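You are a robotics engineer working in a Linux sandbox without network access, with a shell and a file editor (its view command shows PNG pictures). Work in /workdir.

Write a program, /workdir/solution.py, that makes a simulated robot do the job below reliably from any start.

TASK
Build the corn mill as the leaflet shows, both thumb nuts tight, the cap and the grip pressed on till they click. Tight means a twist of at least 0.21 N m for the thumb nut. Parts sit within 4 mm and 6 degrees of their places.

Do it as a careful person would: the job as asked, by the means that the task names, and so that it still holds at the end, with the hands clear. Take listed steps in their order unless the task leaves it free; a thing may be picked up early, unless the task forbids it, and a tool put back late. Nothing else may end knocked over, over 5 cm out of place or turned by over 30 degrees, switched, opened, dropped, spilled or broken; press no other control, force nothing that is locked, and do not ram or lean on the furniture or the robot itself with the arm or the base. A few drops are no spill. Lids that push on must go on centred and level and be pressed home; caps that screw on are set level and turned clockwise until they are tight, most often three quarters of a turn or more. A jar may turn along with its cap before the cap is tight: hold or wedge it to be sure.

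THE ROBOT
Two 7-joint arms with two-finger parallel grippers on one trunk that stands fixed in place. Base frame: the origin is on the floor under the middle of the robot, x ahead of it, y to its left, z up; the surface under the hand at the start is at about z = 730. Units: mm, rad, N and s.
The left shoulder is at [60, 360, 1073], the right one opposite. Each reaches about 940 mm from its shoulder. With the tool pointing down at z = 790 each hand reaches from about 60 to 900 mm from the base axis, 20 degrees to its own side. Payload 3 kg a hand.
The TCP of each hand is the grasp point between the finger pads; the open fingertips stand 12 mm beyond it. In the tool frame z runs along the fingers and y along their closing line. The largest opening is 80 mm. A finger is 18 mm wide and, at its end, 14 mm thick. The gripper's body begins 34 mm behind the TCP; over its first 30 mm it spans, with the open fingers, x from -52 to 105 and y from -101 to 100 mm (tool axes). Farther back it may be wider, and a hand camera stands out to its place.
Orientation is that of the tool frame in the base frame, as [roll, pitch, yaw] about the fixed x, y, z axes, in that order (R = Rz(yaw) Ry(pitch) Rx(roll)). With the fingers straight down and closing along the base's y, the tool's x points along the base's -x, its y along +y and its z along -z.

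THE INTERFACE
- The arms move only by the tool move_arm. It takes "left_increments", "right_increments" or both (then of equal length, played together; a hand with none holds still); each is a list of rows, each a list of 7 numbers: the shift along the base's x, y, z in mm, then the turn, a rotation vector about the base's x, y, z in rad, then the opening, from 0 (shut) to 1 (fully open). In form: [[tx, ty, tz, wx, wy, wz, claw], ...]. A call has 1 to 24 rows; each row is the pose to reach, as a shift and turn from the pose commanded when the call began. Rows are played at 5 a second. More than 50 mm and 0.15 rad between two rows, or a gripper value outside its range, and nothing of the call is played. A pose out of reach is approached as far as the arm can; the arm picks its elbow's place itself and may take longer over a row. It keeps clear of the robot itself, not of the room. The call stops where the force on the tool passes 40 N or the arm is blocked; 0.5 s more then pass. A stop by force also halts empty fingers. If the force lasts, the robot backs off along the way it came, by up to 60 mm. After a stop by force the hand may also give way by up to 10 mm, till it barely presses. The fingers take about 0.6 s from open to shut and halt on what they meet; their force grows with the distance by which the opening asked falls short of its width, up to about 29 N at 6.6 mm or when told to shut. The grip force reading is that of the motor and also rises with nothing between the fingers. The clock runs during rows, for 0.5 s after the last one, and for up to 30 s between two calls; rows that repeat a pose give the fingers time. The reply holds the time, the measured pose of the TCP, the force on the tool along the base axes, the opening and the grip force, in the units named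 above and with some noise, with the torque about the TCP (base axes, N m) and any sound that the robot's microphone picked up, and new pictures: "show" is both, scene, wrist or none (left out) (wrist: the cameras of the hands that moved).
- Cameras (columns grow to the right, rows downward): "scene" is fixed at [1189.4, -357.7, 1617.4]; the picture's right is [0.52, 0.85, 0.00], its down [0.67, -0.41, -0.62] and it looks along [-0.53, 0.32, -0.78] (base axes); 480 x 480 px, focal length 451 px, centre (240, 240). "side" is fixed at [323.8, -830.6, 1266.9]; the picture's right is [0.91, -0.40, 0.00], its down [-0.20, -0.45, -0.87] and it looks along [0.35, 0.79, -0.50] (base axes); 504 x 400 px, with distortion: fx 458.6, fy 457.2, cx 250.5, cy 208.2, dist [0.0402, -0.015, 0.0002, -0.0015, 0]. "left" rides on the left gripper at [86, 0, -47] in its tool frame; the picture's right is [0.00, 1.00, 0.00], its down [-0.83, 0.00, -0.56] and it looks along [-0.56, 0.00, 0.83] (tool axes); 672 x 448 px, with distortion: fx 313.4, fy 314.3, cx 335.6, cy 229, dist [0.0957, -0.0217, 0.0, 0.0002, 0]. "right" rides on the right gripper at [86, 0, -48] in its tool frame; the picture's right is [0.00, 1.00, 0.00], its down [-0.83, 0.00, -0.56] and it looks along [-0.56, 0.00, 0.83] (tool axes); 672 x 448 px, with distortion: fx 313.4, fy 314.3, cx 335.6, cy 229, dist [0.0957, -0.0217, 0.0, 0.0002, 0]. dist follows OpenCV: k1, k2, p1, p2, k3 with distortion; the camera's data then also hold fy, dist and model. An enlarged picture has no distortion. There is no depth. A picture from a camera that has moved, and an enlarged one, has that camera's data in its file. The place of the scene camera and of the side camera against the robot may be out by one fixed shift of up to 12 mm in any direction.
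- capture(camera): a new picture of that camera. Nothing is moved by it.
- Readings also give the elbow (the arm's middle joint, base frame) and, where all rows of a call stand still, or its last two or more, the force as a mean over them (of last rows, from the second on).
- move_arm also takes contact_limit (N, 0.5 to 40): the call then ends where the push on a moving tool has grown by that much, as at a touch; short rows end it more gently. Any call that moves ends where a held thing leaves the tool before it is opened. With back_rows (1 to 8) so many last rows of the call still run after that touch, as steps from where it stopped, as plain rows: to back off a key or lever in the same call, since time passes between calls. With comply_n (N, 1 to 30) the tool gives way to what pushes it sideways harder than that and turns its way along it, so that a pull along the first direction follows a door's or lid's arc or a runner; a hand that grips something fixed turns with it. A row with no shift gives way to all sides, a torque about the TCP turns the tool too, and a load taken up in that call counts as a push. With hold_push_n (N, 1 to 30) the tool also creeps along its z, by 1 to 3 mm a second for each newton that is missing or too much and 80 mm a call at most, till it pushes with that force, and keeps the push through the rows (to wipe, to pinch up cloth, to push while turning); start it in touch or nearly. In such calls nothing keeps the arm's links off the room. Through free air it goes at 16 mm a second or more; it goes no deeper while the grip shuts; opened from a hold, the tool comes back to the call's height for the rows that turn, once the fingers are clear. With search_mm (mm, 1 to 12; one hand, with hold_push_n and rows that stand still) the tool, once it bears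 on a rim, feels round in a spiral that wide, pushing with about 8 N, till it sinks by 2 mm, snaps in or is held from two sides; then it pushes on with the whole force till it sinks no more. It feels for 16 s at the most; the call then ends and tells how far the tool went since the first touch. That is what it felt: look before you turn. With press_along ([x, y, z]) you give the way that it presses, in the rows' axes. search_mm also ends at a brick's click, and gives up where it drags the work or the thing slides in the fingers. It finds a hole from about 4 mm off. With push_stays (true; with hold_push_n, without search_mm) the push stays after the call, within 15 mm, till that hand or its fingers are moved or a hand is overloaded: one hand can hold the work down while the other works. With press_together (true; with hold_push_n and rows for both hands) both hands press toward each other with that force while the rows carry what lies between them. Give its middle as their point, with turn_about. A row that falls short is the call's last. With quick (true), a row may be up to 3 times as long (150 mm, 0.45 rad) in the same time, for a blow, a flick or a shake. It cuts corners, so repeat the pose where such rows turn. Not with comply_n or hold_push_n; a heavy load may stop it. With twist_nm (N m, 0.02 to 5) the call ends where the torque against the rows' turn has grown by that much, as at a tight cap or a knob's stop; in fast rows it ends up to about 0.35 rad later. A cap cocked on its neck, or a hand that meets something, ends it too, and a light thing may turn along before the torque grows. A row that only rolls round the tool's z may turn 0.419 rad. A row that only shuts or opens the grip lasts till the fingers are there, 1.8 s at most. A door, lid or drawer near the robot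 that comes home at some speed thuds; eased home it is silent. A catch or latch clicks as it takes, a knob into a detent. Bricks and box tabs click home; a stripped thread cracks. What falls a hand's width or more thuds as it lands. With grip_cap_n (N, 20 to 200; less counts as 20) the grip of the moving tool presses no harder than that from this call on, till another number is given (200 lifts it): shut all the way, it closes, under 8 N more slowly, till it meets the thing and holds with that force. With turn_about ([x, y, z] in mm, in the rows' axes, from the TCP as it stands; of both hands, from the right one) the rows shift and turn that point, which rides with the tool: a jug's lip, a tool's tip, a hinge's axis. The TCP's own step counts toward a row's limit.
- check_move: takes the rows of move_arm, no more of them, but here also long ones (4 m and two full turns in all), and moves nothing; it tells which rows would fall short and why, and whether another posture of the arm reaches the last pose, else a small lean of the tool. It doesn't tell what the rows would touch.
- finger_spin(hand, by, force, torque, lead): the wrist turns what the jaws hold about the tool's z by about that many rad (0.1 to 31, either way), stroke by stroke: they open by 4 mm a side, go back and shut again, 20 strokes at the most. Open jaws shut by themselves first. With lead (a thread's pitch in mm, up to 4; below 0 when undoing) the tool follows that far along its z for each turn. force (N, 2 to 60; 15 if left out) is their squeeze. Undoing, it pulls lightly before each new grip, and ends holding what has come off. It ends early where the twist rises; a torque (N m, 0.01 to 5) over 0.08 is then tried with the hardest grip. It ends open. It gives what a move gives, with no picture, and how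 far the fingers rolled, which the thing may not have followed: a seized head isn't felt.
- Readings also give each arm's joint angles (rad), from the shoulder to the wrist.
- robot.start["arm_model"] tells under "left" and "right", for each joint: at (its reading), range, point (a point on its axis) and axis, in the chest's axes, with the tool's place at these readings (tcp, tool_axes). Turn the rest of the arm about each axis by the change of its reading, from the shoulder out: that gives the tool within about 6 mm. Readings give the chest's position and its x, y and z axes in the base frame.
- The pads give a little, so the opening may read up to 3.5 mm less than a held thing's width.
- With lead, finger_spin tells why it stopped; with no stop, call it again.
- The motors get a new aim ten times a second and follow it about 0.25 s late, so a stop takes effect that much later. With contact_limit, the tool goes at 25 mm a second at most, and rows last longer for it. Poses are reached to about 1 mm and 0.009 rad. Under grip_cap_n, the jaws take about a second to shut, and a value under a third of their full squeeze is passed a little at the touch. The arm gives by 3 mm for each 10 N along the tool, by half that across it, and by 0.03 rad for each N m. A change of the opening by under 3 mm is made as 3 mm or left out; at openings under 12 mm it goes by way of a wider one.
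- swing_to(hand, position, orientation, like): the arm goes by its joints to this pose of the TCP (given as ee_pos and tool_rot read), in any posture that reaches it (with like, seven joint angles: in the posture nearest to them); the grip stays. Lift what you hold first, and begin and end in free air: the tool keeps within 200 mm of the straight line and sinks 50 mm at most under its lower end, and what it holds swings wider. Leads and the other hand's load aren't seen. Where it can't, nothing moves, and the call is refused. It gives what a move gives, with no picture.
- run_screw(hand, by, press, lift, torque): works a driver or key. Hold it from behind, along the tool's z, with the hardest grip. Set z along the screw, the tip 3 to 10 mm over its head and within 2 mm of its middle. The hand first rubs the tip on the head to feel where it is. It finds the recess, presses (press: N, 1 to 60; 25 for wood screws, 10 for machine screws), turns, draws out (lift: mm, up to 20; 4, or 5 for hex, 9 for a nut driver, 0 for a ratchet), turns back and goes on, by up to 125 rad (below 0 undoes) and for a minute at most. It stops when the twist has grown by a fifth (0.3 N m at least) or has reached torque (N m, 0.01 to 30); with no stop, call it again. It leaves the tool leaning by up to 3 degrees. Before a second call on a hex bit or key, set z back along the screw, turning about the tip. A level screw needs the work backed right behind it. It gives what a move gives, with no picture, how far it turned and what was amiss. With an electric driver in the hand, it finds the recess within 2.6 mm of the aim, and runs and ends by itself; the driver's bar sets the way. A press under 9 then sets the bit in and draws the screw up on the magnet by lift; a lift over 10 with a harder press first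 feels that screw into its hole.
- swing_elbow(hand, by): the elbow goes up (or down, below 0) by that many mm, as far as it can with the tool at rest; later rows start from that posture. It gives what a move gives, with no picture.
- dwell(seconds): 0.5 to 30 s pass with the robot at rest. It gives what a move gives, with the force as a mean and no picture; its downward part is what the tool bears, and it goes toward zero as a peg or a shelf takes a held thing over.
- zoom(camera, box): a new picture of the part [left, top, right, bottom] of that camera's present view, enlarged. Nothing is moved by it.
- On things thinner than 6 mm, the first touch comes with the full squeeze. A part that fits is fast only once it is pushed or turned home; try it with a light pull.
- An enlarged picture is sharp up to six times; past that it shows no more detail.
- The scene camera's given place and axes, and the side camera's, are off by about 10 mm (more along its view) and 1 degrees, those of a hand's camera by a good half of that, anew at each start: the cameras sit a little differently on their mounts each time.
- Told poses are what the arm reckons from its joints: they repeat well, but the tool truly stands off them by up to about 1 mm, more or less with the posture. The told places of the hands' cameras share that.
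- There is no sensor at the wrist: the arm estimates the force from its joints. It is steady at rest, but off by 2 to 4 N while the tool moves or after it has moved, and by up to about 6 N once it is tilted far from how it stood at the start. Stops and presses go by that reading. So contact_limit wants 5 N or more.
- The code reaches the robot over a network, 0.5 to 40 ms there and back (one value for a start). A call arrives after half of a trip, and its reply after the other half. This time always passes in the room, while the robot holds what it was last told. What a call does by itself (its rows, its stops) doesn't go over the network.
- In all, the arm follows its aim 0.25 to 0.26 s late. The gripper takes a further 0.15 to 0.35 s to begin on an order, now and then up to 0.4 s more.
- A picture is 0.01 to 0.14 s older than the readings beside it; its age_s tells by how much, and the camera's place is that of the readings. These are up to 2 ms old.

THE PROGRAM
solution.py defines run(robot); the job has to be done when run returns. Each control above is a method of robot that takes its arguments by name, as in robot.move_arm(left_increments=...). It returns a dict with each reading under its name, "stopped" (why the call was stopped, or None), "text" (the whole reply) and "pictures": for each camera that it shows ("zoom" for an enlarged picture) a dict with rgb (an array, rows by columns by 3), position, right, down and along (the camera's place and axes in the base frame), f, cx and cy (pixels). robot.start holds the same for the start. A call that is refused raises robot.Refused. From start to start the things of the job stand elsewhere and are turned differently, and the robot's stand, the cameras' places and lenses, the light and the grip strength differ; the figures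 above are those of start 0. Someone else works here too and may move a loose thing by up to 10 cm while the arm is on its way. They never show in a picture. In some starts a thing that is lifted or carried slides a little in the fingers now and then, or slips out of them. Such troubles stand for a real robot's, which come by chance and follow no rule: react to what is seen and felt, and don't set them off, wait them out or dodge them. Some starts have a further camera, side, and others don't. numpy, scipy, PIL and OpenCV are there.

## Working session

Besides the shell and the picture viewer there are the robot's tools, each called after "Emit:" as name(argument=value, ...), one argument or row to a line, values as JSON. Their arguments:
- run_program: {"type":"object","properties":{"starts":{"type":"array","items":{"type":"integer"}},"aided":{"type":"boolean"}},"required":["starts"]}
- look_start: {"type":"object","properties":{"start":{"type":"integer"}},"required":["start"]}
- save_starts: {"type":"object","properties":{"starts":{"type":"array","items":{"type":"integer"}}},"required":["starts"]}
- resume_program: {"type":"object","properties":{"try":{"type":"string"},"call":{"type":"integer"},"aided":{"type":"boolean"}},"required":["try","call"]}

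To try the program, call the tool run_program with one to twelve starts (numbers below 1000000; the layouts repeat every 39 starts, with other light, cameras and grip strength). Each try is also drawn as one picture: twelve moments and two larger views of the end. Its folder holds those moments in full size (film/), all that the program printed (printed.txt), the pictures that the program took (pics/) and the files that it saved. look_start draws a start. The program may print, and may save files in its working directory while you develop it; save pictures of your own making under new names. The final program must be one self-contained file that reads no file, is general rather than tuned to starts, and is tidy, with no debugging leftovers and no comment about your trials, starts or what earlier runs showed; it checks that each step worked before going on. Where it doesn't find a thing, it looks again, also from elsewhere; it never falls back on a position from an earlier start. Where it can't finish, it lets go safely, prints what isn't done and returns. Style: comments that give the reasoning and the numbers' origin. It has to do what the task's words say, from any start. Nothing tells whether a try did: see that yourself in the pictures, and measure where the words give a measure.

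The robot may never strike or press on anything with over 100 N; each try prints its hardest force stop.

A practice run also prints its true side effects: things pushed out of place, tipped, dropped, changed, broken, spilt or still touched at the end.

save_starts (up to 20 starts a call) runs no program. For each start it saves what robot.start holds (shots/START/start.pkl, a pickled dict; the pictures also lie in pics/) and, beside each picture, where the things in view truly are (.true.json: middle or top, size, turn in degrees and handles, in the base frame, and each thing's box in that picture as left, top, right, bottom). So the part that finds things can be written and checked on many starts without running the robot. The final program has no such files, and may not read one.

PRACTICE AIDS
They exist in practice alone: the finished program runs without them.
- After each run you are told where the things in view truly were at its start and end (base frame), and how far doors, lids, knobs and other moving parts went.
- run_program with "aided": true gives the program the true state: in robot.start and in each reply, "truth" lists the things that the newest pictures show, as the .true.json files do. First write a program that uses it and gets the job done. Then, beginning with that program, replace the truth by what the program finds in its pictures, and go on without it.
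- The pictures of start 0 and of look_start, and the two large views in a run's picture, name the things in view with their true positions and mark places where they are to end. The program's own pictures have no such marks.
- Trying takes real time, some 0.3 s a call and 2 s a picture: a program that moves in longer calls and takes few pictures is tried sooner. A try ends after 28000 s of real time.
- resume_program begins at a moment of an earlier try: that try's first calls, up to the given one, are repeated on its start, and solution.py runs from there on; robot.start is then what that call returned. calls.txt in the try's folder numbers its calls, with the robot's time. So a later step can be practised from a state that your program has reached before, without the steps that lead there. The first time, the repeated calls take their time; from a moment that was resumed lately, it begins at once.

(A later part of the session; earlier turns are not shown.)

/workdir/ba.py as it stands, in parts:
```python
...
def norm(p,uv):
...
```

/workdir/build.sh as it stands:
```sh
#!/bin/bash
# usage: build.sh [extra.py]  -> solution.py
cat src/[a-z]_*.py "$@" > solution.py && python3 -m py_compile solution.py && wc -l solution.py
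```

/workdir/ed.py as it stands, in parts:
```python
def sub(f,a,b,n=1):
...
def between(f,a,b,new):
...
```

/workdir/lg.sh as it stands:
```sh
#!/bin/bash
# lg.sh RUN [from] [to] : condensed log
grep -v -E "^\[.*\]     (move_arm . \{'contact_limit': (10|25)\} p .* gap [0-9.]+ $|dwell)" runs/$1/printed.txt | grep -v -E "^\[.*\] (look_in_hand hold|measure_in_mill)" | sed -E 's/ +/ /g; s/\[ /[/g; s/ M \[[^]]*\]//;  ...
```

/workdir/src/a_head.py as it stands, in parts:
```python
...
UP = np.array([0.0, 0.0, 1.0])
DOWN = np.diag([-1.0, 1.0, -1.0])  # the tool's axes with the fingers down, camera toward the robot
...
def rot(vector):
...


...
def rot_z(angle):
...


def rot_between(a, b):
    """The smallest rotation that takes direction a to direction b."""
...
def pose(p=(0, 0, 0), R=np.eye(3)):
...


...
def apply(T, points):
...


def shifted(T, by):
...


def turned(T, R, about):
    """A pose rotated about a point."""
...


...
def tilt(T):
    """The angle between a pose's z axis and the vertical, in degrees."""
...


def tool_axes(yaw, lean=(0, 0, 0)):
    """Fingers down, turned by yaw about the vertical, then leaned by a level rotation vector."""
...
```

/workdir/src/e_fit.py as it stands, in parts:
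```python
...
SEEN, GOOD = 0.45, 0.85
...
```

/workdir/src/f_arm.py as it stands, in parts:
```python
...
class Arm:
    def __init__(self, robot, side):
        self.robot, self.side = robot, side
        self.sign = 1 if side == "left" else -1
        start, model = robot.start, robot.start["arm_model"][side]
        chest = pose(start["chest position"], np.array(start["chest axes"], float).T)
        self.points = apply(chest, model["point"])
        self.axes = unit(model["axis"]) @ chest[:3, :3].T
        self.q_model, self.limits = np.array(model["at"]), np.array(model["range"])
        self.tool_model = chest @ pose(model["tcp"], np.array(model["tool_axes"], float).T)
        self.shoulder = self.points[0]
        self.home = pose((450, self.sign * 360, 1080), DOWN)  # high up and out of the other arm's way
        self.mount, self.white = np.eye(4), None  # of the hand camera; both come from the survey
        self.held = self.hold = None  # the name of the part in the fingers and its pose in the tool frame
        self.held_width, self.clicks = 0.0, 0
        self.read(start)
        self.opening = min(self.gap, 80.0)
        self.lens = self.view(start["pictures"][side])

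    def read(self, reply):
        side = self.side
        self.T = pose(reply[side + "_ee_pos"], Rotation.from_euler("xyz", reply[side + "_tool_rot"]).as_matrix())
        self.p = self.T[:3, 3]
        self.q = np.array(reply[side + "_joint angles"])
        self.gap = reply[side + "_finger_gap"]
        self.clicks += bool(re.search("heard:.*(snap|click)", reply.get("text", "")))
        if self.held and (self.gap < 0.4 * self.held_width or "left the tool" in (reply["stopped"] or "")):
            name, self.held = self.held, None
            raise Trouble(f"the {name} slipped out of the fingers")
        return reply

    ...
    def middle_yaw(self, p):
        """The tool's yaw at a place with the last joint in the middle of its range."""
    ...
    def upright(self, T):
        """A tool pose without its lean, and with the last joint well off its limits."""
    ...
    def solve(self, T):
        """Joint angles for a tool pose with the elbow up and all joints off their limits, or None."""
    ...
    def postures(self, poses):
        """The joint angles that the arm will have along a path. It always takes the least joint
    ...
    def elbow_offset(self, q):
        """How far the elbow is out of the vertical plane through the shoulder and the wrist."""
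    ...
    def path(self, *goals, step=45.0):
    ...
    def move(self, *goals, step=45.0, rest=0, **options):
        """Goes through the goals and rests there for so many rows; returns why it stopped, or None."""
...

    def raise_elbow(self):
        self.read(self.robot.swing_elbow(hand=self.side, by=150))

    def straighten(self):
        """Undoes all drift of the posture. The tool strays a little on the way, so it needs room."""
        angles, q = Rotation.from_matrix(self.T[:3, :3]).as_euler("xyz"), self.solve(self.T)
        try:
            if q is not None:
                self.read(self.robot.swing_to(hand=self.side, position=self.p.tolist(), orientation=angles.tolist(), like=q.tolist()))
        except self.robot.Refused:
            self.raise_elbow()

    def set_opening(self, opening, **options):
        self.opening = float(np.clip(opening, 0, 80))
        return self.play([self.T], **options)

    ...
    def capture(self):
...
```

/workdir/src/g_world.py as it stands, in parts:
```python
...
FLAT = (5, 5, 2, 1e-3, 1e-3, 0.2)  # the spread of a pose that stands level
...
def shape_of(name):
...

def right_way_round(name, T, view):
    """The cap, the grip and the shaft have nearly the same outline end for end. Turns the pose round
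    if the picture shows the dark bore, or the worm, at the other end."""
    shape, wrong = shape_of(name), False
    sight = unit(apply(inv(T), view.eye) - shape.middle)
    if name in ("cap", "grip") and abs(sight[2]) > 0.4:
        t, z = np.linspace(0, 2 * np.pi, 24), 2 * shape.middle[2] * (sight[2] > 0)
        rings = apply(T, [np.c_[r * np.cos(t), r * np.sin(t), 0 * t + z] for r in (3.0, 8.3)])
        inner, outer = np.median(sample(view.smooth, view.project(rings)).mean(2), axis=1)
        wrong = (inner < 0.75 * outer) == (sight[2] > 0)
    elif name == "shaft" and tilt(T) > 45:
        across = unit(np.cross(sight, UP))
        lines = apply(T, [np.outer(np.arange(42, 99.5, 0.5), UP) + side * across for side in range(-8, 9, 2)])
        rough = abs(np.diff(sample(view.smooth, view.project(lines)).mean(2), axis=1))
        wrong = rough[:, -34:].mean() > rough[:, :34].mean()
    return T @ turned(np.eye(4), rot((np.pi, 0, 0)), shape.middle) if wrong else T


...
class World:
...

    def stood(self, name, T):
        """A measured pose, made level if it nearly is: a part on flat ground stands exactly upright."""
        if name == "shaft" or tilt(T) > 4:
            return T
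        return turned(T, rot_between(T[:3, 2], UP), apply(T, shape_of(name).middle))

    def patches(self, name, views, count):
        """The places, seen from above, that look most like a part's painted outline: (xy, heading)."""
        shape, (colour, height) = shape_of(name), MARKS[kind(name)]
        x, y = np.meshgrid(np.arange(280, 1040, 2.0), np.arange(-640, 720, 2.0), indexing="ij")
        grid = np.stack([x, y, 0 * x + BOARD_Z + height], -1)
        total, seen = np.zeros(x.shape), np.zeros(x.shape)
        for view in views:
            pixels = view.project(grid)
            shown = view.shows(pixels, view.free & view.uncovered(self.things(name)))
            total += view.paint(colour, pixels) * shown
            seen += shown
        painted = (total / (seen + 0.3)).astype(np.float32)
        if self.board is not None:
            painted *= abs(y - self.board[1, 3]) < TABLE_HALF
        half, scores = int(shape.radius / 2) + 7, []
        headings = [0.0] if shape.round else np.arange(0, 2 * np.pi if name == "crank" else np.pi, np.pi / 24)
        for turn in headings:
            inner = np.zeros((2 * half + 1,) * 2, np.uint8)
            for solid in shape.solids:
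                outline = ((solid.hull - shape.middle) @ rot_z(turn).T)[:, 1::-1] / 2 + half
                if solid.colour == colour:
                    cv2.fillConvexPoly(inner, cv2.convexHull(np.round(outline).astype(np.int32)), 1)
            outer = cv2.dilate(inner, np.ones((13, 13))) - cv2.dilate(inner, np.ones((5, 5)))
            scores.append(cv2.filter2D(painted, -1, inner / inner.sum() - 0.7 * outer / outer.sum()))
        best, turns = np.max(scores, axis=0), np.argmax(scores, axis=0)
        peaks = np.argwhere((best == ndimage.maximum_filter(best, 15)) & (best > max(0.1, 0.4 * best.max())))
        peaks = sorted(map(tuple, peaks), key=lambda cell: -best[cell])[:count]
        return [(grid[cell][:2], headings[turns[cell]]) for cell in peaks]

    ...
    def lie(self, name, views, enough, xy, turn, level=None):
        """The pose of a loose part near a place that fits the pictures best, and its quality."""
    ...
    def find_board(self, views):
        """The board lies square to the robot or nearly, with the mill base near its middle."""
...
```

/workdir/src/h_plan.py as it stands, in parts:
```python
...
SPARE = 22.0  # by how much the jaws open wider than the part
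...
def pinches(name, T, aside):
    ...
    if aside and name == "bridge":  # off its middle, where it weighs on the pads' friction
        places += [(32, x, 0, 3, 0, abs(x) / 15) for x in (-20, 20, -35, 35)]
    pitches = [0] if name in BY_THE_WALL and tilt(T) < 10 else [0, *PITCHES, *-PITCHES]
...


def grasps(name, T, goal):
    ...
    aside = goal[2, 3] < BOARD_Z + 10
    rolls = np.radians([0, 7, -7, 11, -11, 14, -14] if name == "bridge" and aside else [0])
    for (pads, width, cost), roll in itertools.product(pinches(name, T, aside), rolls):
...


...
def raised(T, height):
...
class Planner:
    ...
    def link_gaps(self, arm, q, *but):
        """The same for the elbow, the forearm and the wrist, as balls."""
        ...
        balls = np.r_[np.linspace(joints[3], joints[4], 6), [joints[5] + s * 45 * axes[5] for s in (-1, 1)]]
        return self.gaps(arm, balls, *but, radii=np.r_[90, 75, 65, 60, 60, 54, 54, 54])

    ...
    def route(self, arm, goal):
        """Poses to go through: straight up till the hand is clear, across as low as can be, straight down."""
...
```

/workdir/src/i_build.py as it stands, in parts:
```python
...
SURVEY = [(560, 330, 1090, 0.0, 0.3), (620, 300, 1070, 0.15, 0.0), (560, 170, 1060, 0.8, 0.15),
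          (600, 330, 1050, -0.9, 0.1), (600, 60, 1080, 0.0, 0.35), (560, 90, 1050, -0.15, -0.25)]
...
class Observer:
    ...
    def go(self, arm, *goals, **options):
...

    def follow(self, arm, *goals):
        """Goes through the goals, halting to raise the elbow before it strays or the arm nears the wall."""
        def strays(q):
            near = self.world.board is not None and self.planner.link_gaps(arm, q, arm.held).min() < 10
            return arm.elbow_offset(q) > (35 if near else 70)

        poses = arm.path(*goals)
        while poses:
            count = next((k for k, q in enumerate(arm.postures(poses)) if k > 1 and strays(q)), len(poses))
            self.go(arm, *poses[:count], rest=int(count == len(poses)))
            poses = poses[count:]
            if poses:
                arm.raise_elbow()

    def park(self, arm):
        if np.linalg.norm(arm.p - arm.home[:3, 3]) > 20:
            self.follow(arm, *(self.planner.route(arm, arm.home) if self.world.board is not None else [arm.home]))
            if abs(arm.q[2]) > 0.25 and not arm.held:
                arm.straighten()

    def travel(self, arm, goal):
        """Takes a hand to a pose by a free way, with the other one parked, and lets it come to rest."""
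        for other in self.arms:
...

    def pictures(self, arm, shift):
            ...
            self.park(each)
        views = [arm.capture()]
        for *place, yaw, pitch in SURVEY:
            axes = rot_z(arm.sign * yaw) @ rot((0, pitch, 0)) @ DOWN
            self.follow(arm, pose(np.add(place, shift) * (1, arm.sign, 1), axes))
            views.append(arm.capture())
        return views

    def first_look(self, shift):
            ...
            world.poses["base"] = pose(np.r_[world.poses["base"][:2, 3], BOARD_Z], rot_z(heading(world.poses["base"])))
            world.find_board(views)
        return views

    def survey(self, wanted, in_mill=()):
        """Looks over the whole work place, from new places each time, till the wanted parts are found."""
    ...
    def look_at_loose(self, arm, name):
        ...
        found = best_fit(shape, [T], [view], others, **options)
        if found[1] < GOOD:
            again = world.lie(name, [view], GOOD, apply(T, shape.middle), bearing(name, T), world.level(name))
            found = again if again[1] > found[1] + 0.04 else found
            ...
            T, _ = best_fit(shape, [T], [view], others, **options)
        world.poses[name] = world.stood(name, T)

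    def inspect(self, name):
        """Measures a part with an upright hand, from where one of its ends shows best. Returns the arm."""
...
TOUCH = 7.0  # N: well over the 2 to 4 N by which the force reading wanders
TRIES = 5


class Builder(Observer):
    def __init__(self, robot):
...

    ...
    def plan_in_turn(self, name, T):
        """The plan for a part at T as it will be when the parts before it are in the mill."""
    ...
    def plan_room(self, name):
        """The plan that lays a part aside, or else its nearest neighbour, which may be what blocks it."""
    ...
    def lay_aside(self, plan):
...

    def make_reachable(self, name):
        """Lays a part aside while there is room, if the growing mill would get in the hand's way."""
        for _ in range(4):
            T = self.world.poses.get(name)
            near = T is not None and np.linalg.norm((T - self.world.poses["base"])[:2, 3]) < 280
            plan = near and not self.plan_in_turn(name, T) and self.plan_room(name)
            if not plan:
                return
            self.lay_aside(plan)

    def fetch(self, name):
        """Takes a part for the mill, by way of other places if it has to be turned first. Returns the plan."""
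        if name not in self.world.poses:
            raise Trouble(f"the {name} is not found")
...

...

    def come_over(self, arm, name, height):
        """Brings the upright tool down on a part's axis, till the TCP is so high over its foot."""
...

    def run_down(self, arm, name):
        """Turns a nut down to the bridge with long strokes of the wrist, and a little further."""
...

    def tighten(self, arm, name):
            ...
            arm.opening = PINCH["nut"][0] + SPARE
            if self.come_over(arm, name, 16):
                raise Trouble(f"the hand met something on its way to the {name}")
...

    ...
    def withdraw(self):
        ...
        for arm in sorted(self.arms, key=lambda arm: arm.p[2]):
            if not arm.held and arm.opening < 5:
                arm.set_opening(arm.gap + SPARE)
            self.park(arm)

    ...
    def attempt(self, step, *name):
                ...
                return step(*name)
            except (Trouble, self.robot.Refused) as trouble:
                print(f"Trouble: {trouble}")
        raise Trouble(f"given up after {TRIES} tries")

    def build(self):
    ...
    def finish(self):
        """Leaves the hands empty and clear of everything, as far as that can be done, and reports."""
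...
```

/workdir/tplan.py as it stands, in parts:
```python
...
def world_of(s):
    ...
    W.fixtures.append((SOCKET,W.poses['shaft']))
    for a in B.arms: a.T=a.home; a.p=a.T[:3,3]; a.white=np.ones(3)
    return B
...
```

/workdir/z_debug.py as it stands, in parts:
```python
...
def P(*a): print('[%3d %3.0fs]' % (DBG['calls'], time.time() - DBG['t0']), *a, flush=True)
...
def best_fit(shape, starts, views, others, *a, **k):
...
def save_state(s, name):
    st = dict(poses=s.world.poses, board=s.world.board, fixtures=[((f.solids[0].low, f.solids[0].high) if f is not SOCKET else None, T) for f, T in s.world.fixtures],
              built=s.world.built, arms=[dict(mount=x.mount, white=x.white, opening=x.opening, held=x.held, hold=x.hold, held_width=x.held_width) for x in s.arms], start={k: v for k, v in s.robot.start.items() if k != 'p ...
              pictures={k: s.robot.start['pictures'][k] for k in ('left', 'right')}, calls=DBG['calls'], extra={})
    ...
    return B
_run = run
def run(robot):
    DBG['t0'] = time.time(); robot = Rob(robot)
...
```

```bash
cd /workdir && export OMP_NUM_THREADS=1 OPENBLAS_NUM_THREADS=1; cat dev.py; ./lg.sh 026_start14 1 400 | grep "fit .*bridge"; ls runs/026_start14/*.pkl; python t11.py 2>&1 | head -24
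```

```text
import glob,pickle
exec(''.join(open(f).read() for f in sorted(glob.glob('src/[a-z]_*.py'))))
from tools_m import truth,montage
np.set_printoptions(suppress=True,precision=2,linewidth=200)
def mkview(d):
    v=View.__new__(View); v.__dict__.update({k:x for k,x in d.items() if k not in('free','smooth','tensor')}); v.mount=inv(v.told)@v.T; return v
def draw(v,shape,T,others=(),gam=.7):
    im=(255*(v.rgb[...,::-1]/255.)**gam).astype(np.uint8).copy()
    for u in model_edges(v,shape,T,others)[1]: cv2.circle(im,tuple((u*8).astype(int).tolist()),8,(255,0,255),-1,cv2.LINE_AA,3)
    return im
NAMES={'mill base':'base','masa pan':'pan','bed stone':'bed','runner stone':'runner','corn hopper':'hopper','feed shaft':'shaft','mill bridge':'bridge','red nylon bush':'bush','mill crank':'crank','thumb nut':'nut','black shaft cap':'cap','wooden grip':'grip'}
def true_poses(s):
    out=[]
    for t in truth(s):
        n=NAMES.get(t['name'])
        if n:
            R=rot_z(np.radians(t['yaw']-(90 if n=='crank' else 0))); out.append((n,pose(np.array(t['centre'])-R@SHAPES[n].middle,R),t['tilt']))
    return out
def unslim(d):
    d=dict(d); d['rgb']=cv2.imdecode(d['rgb'],1); return mkview(d)
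class Rb: Refused=type('Refused',(Exception,),{})
def offline(path):
    st=pickle.load(open(path,'rb')); r=Rb(); r.start=dict(st['start'],pictures=st['pictures']); B=Builder(r)
    if 'leaflet' in st: st['fixtures'] = [(st['leaflet'][:2], st['leaflet'][2])]; st['built'] = ['base'] + st['built']
    B.world.poses, B.world.board, B.world.built = st['poses'], st['board'], st['built']
    B.world.fixtures = [(Shape(Box('paper', *zip(*f))) if f else SOCKET, T) for f, T in st['fixtures']]
    for a,d in zip(B.arms,st['arms']): a.__dict__.update(d); a.T=a.home; a.p=a.T[:3,3]
    return B
[56 214s] fit 3 look_at_loose bridge at [836.9 23.8 748.1] tilt 6.6 d=[0.6 -1.38 1.87] r=[-0.5 -6.6 0.2] q 0.91 
[162 531s] fit 35 look_at_loose bridge at [835. 25.5 748.7] tilt 0.6 d=[-1.94 1.61 0.55] r=[0.3 7.1 -0.1] q 0.94 
[193 609s] fit 37 look_at_loose bridge at [834.8 25.6 748.8] tilt 0.5 d=[-0.26 0.13 0.18] r=[-0.1 0.5 0. ] q 0.92 
[224 690s] fit 39 look_at_loose bridge at [834.7 25. 748.9] tilt 0.6 d=[-0.09 -0.61 0.07] r=[-0.2 0.6 0. ] q 0.91 
[257 773s] fit 41 look_at_loose bridge at [834.9 25.6 749. ] tilt 0.5 d=[0.15 0.58 0.11] r=[-0.1 0.5 -0. ] q 0.92 
[289 852s] fit 43 look_at_loose bridge at [834.9 25.5 748.3] tilt 0.6 d=[-0.09 -0.06 -0.77] r=[-0.1 0.6 0. ] q 0.92 
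runs/026_start14/fits.pkl
runs/026_start14/state_052_bridge.pkl
runs/026_start14/state_056_bed.pkl
runs/026_start14/state_068_nut1.pkl
runs/026_start14/state_081_pan.pkl
runs/026_start14/state_097_bed.pkl
runs/026_start14/state_112_runner.pkl
runs/026_start14/state_128_hopper.pkl
runs/026_start14/state_144_shaft.pkl
runs/026_start14/state_163_stock_bridge.pkl
runs/026_start14/state_194_stock_bridge.pkl
runs/026_start14/state_226_stock_bridge.pkl
runs/026_start14/state_258_stock_bridge.pkl
runs/026_start14/survey.pkl
14 {'base': [700.0, 25.0], 'pan': [650.0, 270.0], 'bed': [820.0, 245.0], 'runner': [802.0, 433.0], 'hopper': [643.0, -363.0], 'shaft': [690.0, 410.0], 'bridge': [835.0, 25.0], 'bush': [508.0, 391.0], 'crank': [818.0, -342.0], 'nut1': [774.0, -153.0], 'nut2': [563.0, -190.0], 'cap': [719.0, -172.0], 'grip': [707.0, -257.0]}
-0.91 -0.91 38.14 0.63 0 0 17 left (832,25,768 y-90 l17) 0.71 True
-11.41 3.59 34.08 -11.41 0 12 -11 left (833,26,768 y89 l16) 0.63 True
-11.42 3.59 25.84 -11.42 0 -12 11 left (833,26,768 y-91 l16) 0.63 True
-15.82 8.68 22.17 -15.82 0 24 -8 left (834,27,769 y88 l25) 0.64 True
5.42 5.42 38.50 8.30 -35 0 11 left (833,60,767 y-90 l11) 0.65 True
3.51 9.47 9.16 3.51 35 36 -5 left (834,62,768 y88 l36) 0.75 True
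0.77 3.50 38.31 0.77 -35 0 14 left (833,60,767 y-90 l14) 0.82 True
0.38 0.38 33.63 20.46 -35 12 17 left (832,58,769 y-88 l21) 0.63 True
9.16 9.81 9.16 13.08 50 36 -5 left (834,77,768 y88 l36) 0.81 True
6.68 10.05 34.55 6.68 50 12 -5 left (834,76,767 y89 l13) 0.63 True
6.68 10.05 34.07 6.68 -50 -12 5 left (834,76,767 y-91 l13) 0.63 True
6.01 6.01 33.85 20.67 -50 12 14 left (833,73,769 y-89 l18) 0.56 True
13.40 20.10 13.40 33.94 65 36 0 left (835,92,767 y90 l36) 0.63 True
11.66 11.66 13.83 23.67 65 36 -5 left (834,92,768 y88 l36) 0.85 True
11.66 11.66 13.83 20.39 65 36 5 right (834,-42,768 y-88 l36) 0.64 True
9.45 9.45 23.76 11.62 65 24 -5 left (834,92,768 y89 l24) 0.84 True
20.10 20.10 28.92 29.79 80 24 0 left (835,106,767 y90 l24) 0.64 True
15.24 15.24 21.40 41.79 80 36 0 left (835,107,767 y90 l36) 0.70 True
13.29 13.29 21.22 32.73 80 36 -5 left (834,107,768 y88 l36) 0.89 True
13.29 13.29 21.22 29.20 80 36 5 right (834,-57,768 y-88 l36) 0.73 True
34 {'base': [700.0, 25.0], 'pan': [565.0, 280.0], 'bed': [820.0, 245.0], 'runner': [862.0, 398.0], 'hopper': [651.0, -218.0], 'shaft': [690.0, 410.0], 'bridge': [835.0, 25.0], 'bush': [594.0, 436.0], 'crank': [658.0, -438.0], 'nut1': [779.0, -155.0], 'nut2': [893.0, -307.0], 'cap': [835.0, -175.0], 'grip': [552.0, -108.0]}
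-0.91 -0.91 38.14 0.71 0 0 17 left (832,25,768 y-90 l17) 0.71 True
-11.30 3.59 34.08 -11.30 0 12 -11 left (833,26,768 y89 l16) 0.64 True
```

```bash
cd /workdir && cat src/e_fit.py | sed -n 60,146p; cat ed.py
```

```text
    stiffness[6:, 6:] = np.diag(1 / np.square([2, 2, 2, 0.003, 0.003, 0.003]))  # what calibrate leaves open
    size = 12 if remount else 6
    for reach in np.geomspace(reach, 0.4, 5).repeat(2):
        middle, back = apply(T, pivot), inv(views[0].mount) @ mount
        H = stiffness.copy()
        g = stiffness @ np.r_[apply(prior, pivot) - middle, rotvec(prior[:3, :3] @ T[:3, :3].T),
                              back[:3, 3], rotvec(back[:3, :3])]
        for view in views:
            local, pixels, normals = model_edges(view, shape, T, others)
            if len(local) < 6:
                continue
            scale, points, R = view.scale(apply(T, shape.middle)), apply(T, local), view.T[:3, :3]
            within = max(reach * scale, 2.5)
            offsets, weights = nearest_edges(view, pixels, normals, within)
            shift = np.stack([((view.project(points + e) - pixels) * normals).sum(1) * 10 for e in np.eye(3) / 10], 1)
            J = np.c_[shift, np.cross(points - middle, shift), -shift @ R, -np.cross(points - view.eye, shift) @ R]
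            # Errors of neighbouring points go together, so a picture counts as 60 points at the most.
            weights = weights / (1 + (2.5 * offsets / within) ** 2) ** 2
            weights = weights * min(1, 60 / len(local)) / (0.5 + 0.1 * scale) ** 2
            H += J.T @ (J * weights[:, None])
            g += J.T @ (weights * offsets)
        step = np.linalg.solve(H[:size, :size], g[:size])
        T = shifted(turned(T, rot(step[3:6]), middle), step[:3])
        for view in views if remount else ():
            view.set_mount(view.mount @ pose(step[6:9], rot(step[9:])))
    return T


def quality(shape, T, views, others=()):
    """From 0 to 1: the share of the expected edges that is there, times that of the expected paint."""
    edges, paints = [], {colour: [] for colour in PAINTS}
    for view in views:
        local, pixels, normals = model_edges(view, shape, T, others)
        if len(local) < 6:
            continue
        tolerance = 1.0 + 0.2 * view.scale(apply(T, shape.middle))
        offsets, weights = nearest_edges(view, pixels, normals, 2 * tolerance)
        edges.extend(np.sqrt(weights) * np.exp(-0.5 * (offsets / tolerance) ** 2))
        skin = apply(T, shape.skin)
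        seen = visible(view, skin, [(shape, T), *others])
        for colour in PAINTS:
            chosen = seen & (shape.skin_colour == colour)
            if chosen.any():
                paints[colour].extend(view.paint(colour, view.project(skin[chosen])[None])[0])
    if len(edges) < 15:
        return 0.0
    return np.mean(edges) * min([1.0] + [np.mean(shares) + 0.2 for shares in paints.values() if len(shares) > 8])


def best_fit(shape, starts, views, others, enough=GOOD, **options):
    """Fits a shape from one start after the other till it fits well. Returns the best pose and its quality."""
    best = (None, -1.0)
    for T in starts:
        T = fit(shape, T, views, others, **options)
        best = max(best, (T, quality(shape, T, views, others)), key=lambda pair: pair[1])
        if best[1] > enough:
            break
    return best


def square(half, step):
    """Level shifts on a grid."""
    ticks = np.arange(-(half // step), half // step + 1) * step
    return np.array([(x, y, 0.0) for x in ticks for y in ticks])


def slide(shape, T, views, others, shifts):
    """Tries a shape at each of the shifts. Returns the pose whose edges show best, and that score."""
    total, count = np.zeros(len(shifts)), np.zeros(len(shifts))
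    for view in views:
        local, _, normals = model_edges(view, shape, T, others)
        if len(local) < 6:
            continue
        thin = len(local) // 70 + 1
        pixels = view.project(apply(T, local[::thin]) + shifts[:, None])
        xx, xy, yy = np.moveaxis(sample(view.tensor, pixels), -1, 0)
        nx, ny = normals[::thin].T
        across = np.maximum(xx * nx * nx + 2 * xy * nx * ny + yy * ny * ny, 0)
        # An edge is a change across the expected line and none along it; texture has both.
        strength = np.clip((np.sqrt(across) - np.sqrt(np.maximum(xx + yy - across, 0))) / 0.04, 0, 1)
        shown = view.shows(pixels)
        total += (strength * shown).sum(1)
        count += shown.sum(1)
    score = total / (count + 30)
    return shifted(T, shifts[score.argmax()]), score.max()


def sub(f,a,b,n=1):
    f=f if '/' in f or f.endswith('.py') else __import__('glob').glob('src/%s_*.py'%f)[0]
    s=open(f).read(); assert s.count(a)>=1,(f,a); open(f,'w').write(s.replace(a,b,n))
def between(f,a,b,new):
    f=f if '/' in f or f.endswith('.py') else __import__('glob').glob('src/%s_*.py'%f)[0]
    s=open(f).read(); i=s.index(a); j=s.index(b,i+1) if b else len(s); open(f,'w').write(s[:i]+new+s[j:])
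```

```bash
cd /workdir && python - <<'E'
from ed import *
# parking
sub('f', "        self.home = pose((450, self.sign * 360, 1080), DOWN)  # high up and out of the other arm's way\n",
 "        self.home = pose((580, self.sign * 330, 1080), DOWN)  # high up; nearer in, the elbow would swing back and out\n")
between('f', "    def raise_elbow(self):", "    def set_opening(", '''    def straighten(self):
        """Brings the elbow back into the arm's own plane. Raising it does that with the tool at rest, but
        not while the upper arm stands upright or leans back; then the arm goes by its joints."""
        angles, q = Rotation.from_matrix(self.T[:3, :3]).as_euler("xyz"), self.solve(self.T)
        with contextlib.suppress(self.robot.Refused):
            if q is not None and self.q[1] < 0.35:
                self.read(self.robot.swing_to(hand=self.side, position=self.p.tolist(), orientation=angles.tolist(), like=q.tolist()))
                return
        self.read(self.robot.swing_elbow(hand=self.side, by=150))

''')
between('i', "    def follow(self, arm, *goals):", "    def travel(", '''    def follow(self, arm, *goals):
        """Goes through the goals, halting to mend the posture before the elbow strays or the arm nears the wall."""
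        def strays(q):
            near = self.world.board is None or self.planner.link_gaps(arm, q, arm.held).min() < 15
            return arm.elbow_offset(q) > (30 if near else 70)

        poses = arm.path(*goals)
        while poses:
            count = next((k for k, q in enumerate(arm.postures(poses)) if k > 1 and strays(q)), len(poses))
            self.go(arm, *poses[:count], rest=int(count == len(poses)))
            poses = poses[count:]
            if poses:
                arm.straighten()

    def park(self, arm):
        home = shifted(arm.home, (0, -arm.sign * 90 * bool(arm.held), 0))  # the pan stands out 160 mm to the side
        if np.linalg.norm(arm.p - home[:3, 3]) > 20:
            self.follow(arm, *(self.planner.route(arm, home) if self.world.board is not None else [home]))
            if abs(arm.q[2]) > 0.25:
                arm.straighten()

''')
sub('i', """        views = [arm.capture()]
        for *place, yaw, pitch in SURVEY:
            axes = rot_z(arm.sign * yaw) @ rot((0, pitch, 0)) @ DOWN
            self.follow(arm, pose(np.add(place, shift) * (1, arm.sign, 1), axes))
""", """        views, middle = [arm.capture()], sum(each.home[1, 3] for each in self.arms) / 2
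        for *place, yaw, pitch in SURVEY:
            axes = rot_z(arm.sign * yaw) @ rot((0, pitch, 0)) @ DOWN
            self.follow(arm, pose(np.add(place, shift) * (1, arm.sign, 1) + (0, middle, 0), axes))
""")
sub('i', """            world.find_board(views)
""", """            world.find_board(views)
            for arm in self.arms:  # as far out of the other arm's way as the wall allows
                arm.home[1, 3] = world.board[1, 3] + arm.sign * 400
""")
sub('h', "radii=np.r_[90, 75, 65, 60, 60, 54, 54, 54]", "radii=np.r_[100, 82, 66, 60, 60, 54, 54, 54]")
sub('h', "for x in (-20, 20, -35, 35)]", "for x in (-20, 20, -35, 35, -48, 48)]")
sub('h', "[0, 7, -7, 11, -11, 14, -14]", "[0, 5, -5, 8, -8, 11, -11, 13, -13]")
# close look: level unless a tilt fits clearly better
sub('i', """        if found[1] < GOOD:
            again = world.lie(""", """        if 4 < tilt(found[0]) < 15 and name != "shaft":  # a slight tilt has to fit better than none
            again = best_fit(shape, [levelled(name, found[0])], [view], others, reach=5.0, spread=FLAT)
            found = again if again[1] > found[1] - 0.02 else found
        if found[1] < GOOD:
            again = world.lie(""")
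sub('i', "        world.poses[name] = world.stood(name, T)\n", """        # On flat ground a part stands exactly upright; the shaft leans in its socket.
        world.poses[name] = levelled(name, T) if tilt(T) < 4 and name != "shaft" else T
""")
between('g', "    def stood(self, name, T):", "    def patches(", "")
sub('g', "def right_way_round(", '''def levelled(name, T):
    return turned(T, rot_between(T[:3, 2], UP), apply(T, shape_of(name).middle))


def right_way_round(''')
# make_reachable looks closer before it gives up
between('i', "    def make_reachable(self, name):", "    def fetch(", '''    def make_reachable(self, name):
        """Lays a part aside while there is room, if the growing mill would get in the hand's way."""
        for _ in range(5):
            T = self.world.poses.get(name)
            if T is None or np.linalg.norm((T - self.world.poses["base"])[:2, 3]) > 280 or self.plan_in_turn(name, T):
                return
            plan = self.plan_room(name)
            if plan:
                self.lay_aside(plan)
            else:
                self.inspect(name)

''')
between('i', "    def come_over(self, arm, name, height):", "    def run_down(", '''    def come_over(self, arm, name, height, turning=False):
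        """Brings the upright tool down on a part's axis, till the TCP is so high over its foot. The elbow
        swings as the wrist turns; so for turning, both start from their middle."""
        point = apply(self.world.poses[name], (0, 0, height))
        tool = arm.upright(pose(point, tool_axes(arm.middle_yaw(point)) if turning else arm.T[:3, :3]))
        self.follow(arm, raised(tool, max(arm.p[2], tool[2, 3] + 30)))
        if turning and arm.elbow_offset(arm.q) > 15:
            arm.straighten()
        self.go(arm, shifted(tool, 25 * UP), rest=1)
        return arm.move(tool, contact_limit=TOUCH, rest=1)

''')
sub('i', "if self.come_over(arm, name, 16):", "if self.come_over(arm, name, 16, turning=True):")
sub('i', """            if not arm.held and arm.opening < 5:
                arm.set_opening(arm.gap + SPARE)
""", """            if not arm.held:
                arm.set_opening(max(arm.opening, arm.gap + SPARE * (arm.squeeze > 5)))
""")
sub('f', """        self.gap = reply[side + "_finger_gap"]
""", """        self.gap, self.squeeze = reply[side + "_finger_gap"], reply[side + "_gripper_force"]
""")
sub('i', "TRIES = 5", "TRIES = 8")
sub('i', """            except (Trouble, self.robot.Refused) as trouble:
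                print(f"Trouble: {trouble}")
        raise""", """            except Exception as trouble:  # a refused call or a fit that breaks down is met like any other trouble
                report(trouble)
        raise""")
sub('i', """            except (Trouble, self.robot.Refused) as trouble:
                print(f"Trouble: {trouble}")
""", """            except Exception as trouble:
                report(trouble)
""")
sub('i', """        print(f"Trouble: {trouble}")
    finally:
        builder.finish()""", """        report(trouble)
    builder.finish()""")
sub('i', "class Builder(Observer):", '''def report(trouble):
    print(f"{type(trouble).__name__}: {trouble}")


class Builder(Observer):''')
sub('z_debug.py', "_run = run\n", """def report(t):
    P(type(t).__name__ + ':', t)
    if not isinstance(t, Trouble): print(''.join(traceback.format_exception(t)[-4:]))
_run = run
""")
sub('z_debug.py', "held_width=x.held_width)", "held_width=x.held_width, home=x.home)")
E
grep -n "raise_elbow\|\.stood" src/*.py; sed -i "s/    for a in B.arms: a.T=a.home;/    for a in B.arms: a.home[1,3]=W.board[1,3]+a.sign*400; a.T=a.home;/" tplan.py; export OMP_NUM_THREADS=1 OPENBLAS_NUM_THREADS=1; (python tplan.py $(seq 0 2 38) > tplan.log 2>&1 &  python tplan.py $(seq 1 2 38) > tplan2.log 2>&1; wait); cat tplan.log tplan2.log | grep -E "NONE|Error|\*\*|^14|^29|^34" | cut -c1-400
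```

```text
4 10s early bridge r 1.6 (784,-25,766 y90 l5)>(455,-25,746 y90 l0) | ** nut2 t90 aside nut2 r 3.0 (671,-481,756 y-70 l0)>(455,-325,755 y45 l0) | t90 nut2 r 3.2 (447,-317,747 y135 l36)>(648,-135,917 y60 l54)
12 10s early bridge l 1.2 (735,125,765 y-90 l0)>(405,175,745 y-90 l0) | ** grip t90 aside grip r 3.8 (519,-354,748 y120 l27)>(401,-171,748 y-45 l27) | t90 grip r 3.6 (396,-166,745 y135 l27)>(535,121,947 y75 l63)
14 33s early bridge l 6.6 (833,60,767 y-90 l11)>(505,60,747 y-90 l0)
16 11s early bridge r 1.6 (784,-25,766 y90 l5)>(385,-25,746 y90 l0) | ** grip t90 aside grip r 3.2 (876,-302,748 y10 l14)>(447,-325,748 y180 l14) | t90 grip l 5.2 (442,-325,745 y180 l27)>(584,-21,947 y-60 l63)
22 15s early bridge r 1.6 (784,-25,766 y90 l5)>(385,-25,746 y90 l0) | ** grip t90 aside grip r 2.7 (884,-375,748 y-180 l14)>(447,-325,748 y-0 l14) | t90 grip l 5.2 (442,-325,745 y180 l27)>(584,-21,947 y-60 l63)
26 7s early bridge r 1.1 (735,25,765 y90 l0)>(405,75,745 y90 l0) | ** crank t17 aside crank r 1.1 (552,-395,769 y-34 l17)>(405,-240,756 y-0 l0)
34 30s early bridge l 6.6 (833,60,767 y-90 l11)>(435,60,747 y-90 l0) | ** nut2 t52 aside nut2 r 2.0 (902,-307,750 y180 l24)>(497,-275,748 y-0 l14) | t90 nut2 l 4.4 (494,-275,747 y180 l45)>(697,-83,917 y15 l45) | ** crank t21 aside crank r 1.3 (676,-387,779 y-73 l21)>(505,-240,756 y-45 l0)
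38 6s early bridge r 1.0 (735,25,765 y90 l0)>(405,75,745 y90 l0) | t0 bridge l 3.0 (405,75,746 y-90 l12)>(588,35,905 y-105 l12) | ** crank t17 aside crank r 1.7 (824,-358,760 y-13 l6)>(405,-241,757 y135 l12)
13 10s early bridge r 0.9 (735,-25,765 y90 l0)>(405,-25,745 y90 l0) | ** grip t89 aside grip r 2.4 (495,-499,745 y-80 l1)>(406,-325,745 y-0 l15) | t90 grip r 3.6 (405,-312,745 y90 l27)>(534,-28,947 y60 l63)
21 14s early bridge r 2.5 (736,-25,767 y90 l11)>(405,-25,747 y90 l0) | early cap l 1.6 (691,-26,758 y-168 l0)>(405,-325,746 y-0 l0) | ** nut2 t90 aside nut2 r 3.5 (486,-481,755 y-110 l0)>(372,-222,755 y45 l15) | t90 nut2 r 3.2 (362,-217,747 y135 l36)>(598,-135,917 y60 l54)
29 17s early bridge l 3.0 (833,75,767 y-90 l11)>(435,75,747 y-90 l0) | t90 grip r 3.6 (528,-149,745 y-0 l27)>(634,71,947 y60 l63)
```

```bash
cd /workdir && ./build.sh z_debug.py && python -m pyflakes solution.py 2>/dev/null | head
```

```text
2065 solution.py
```

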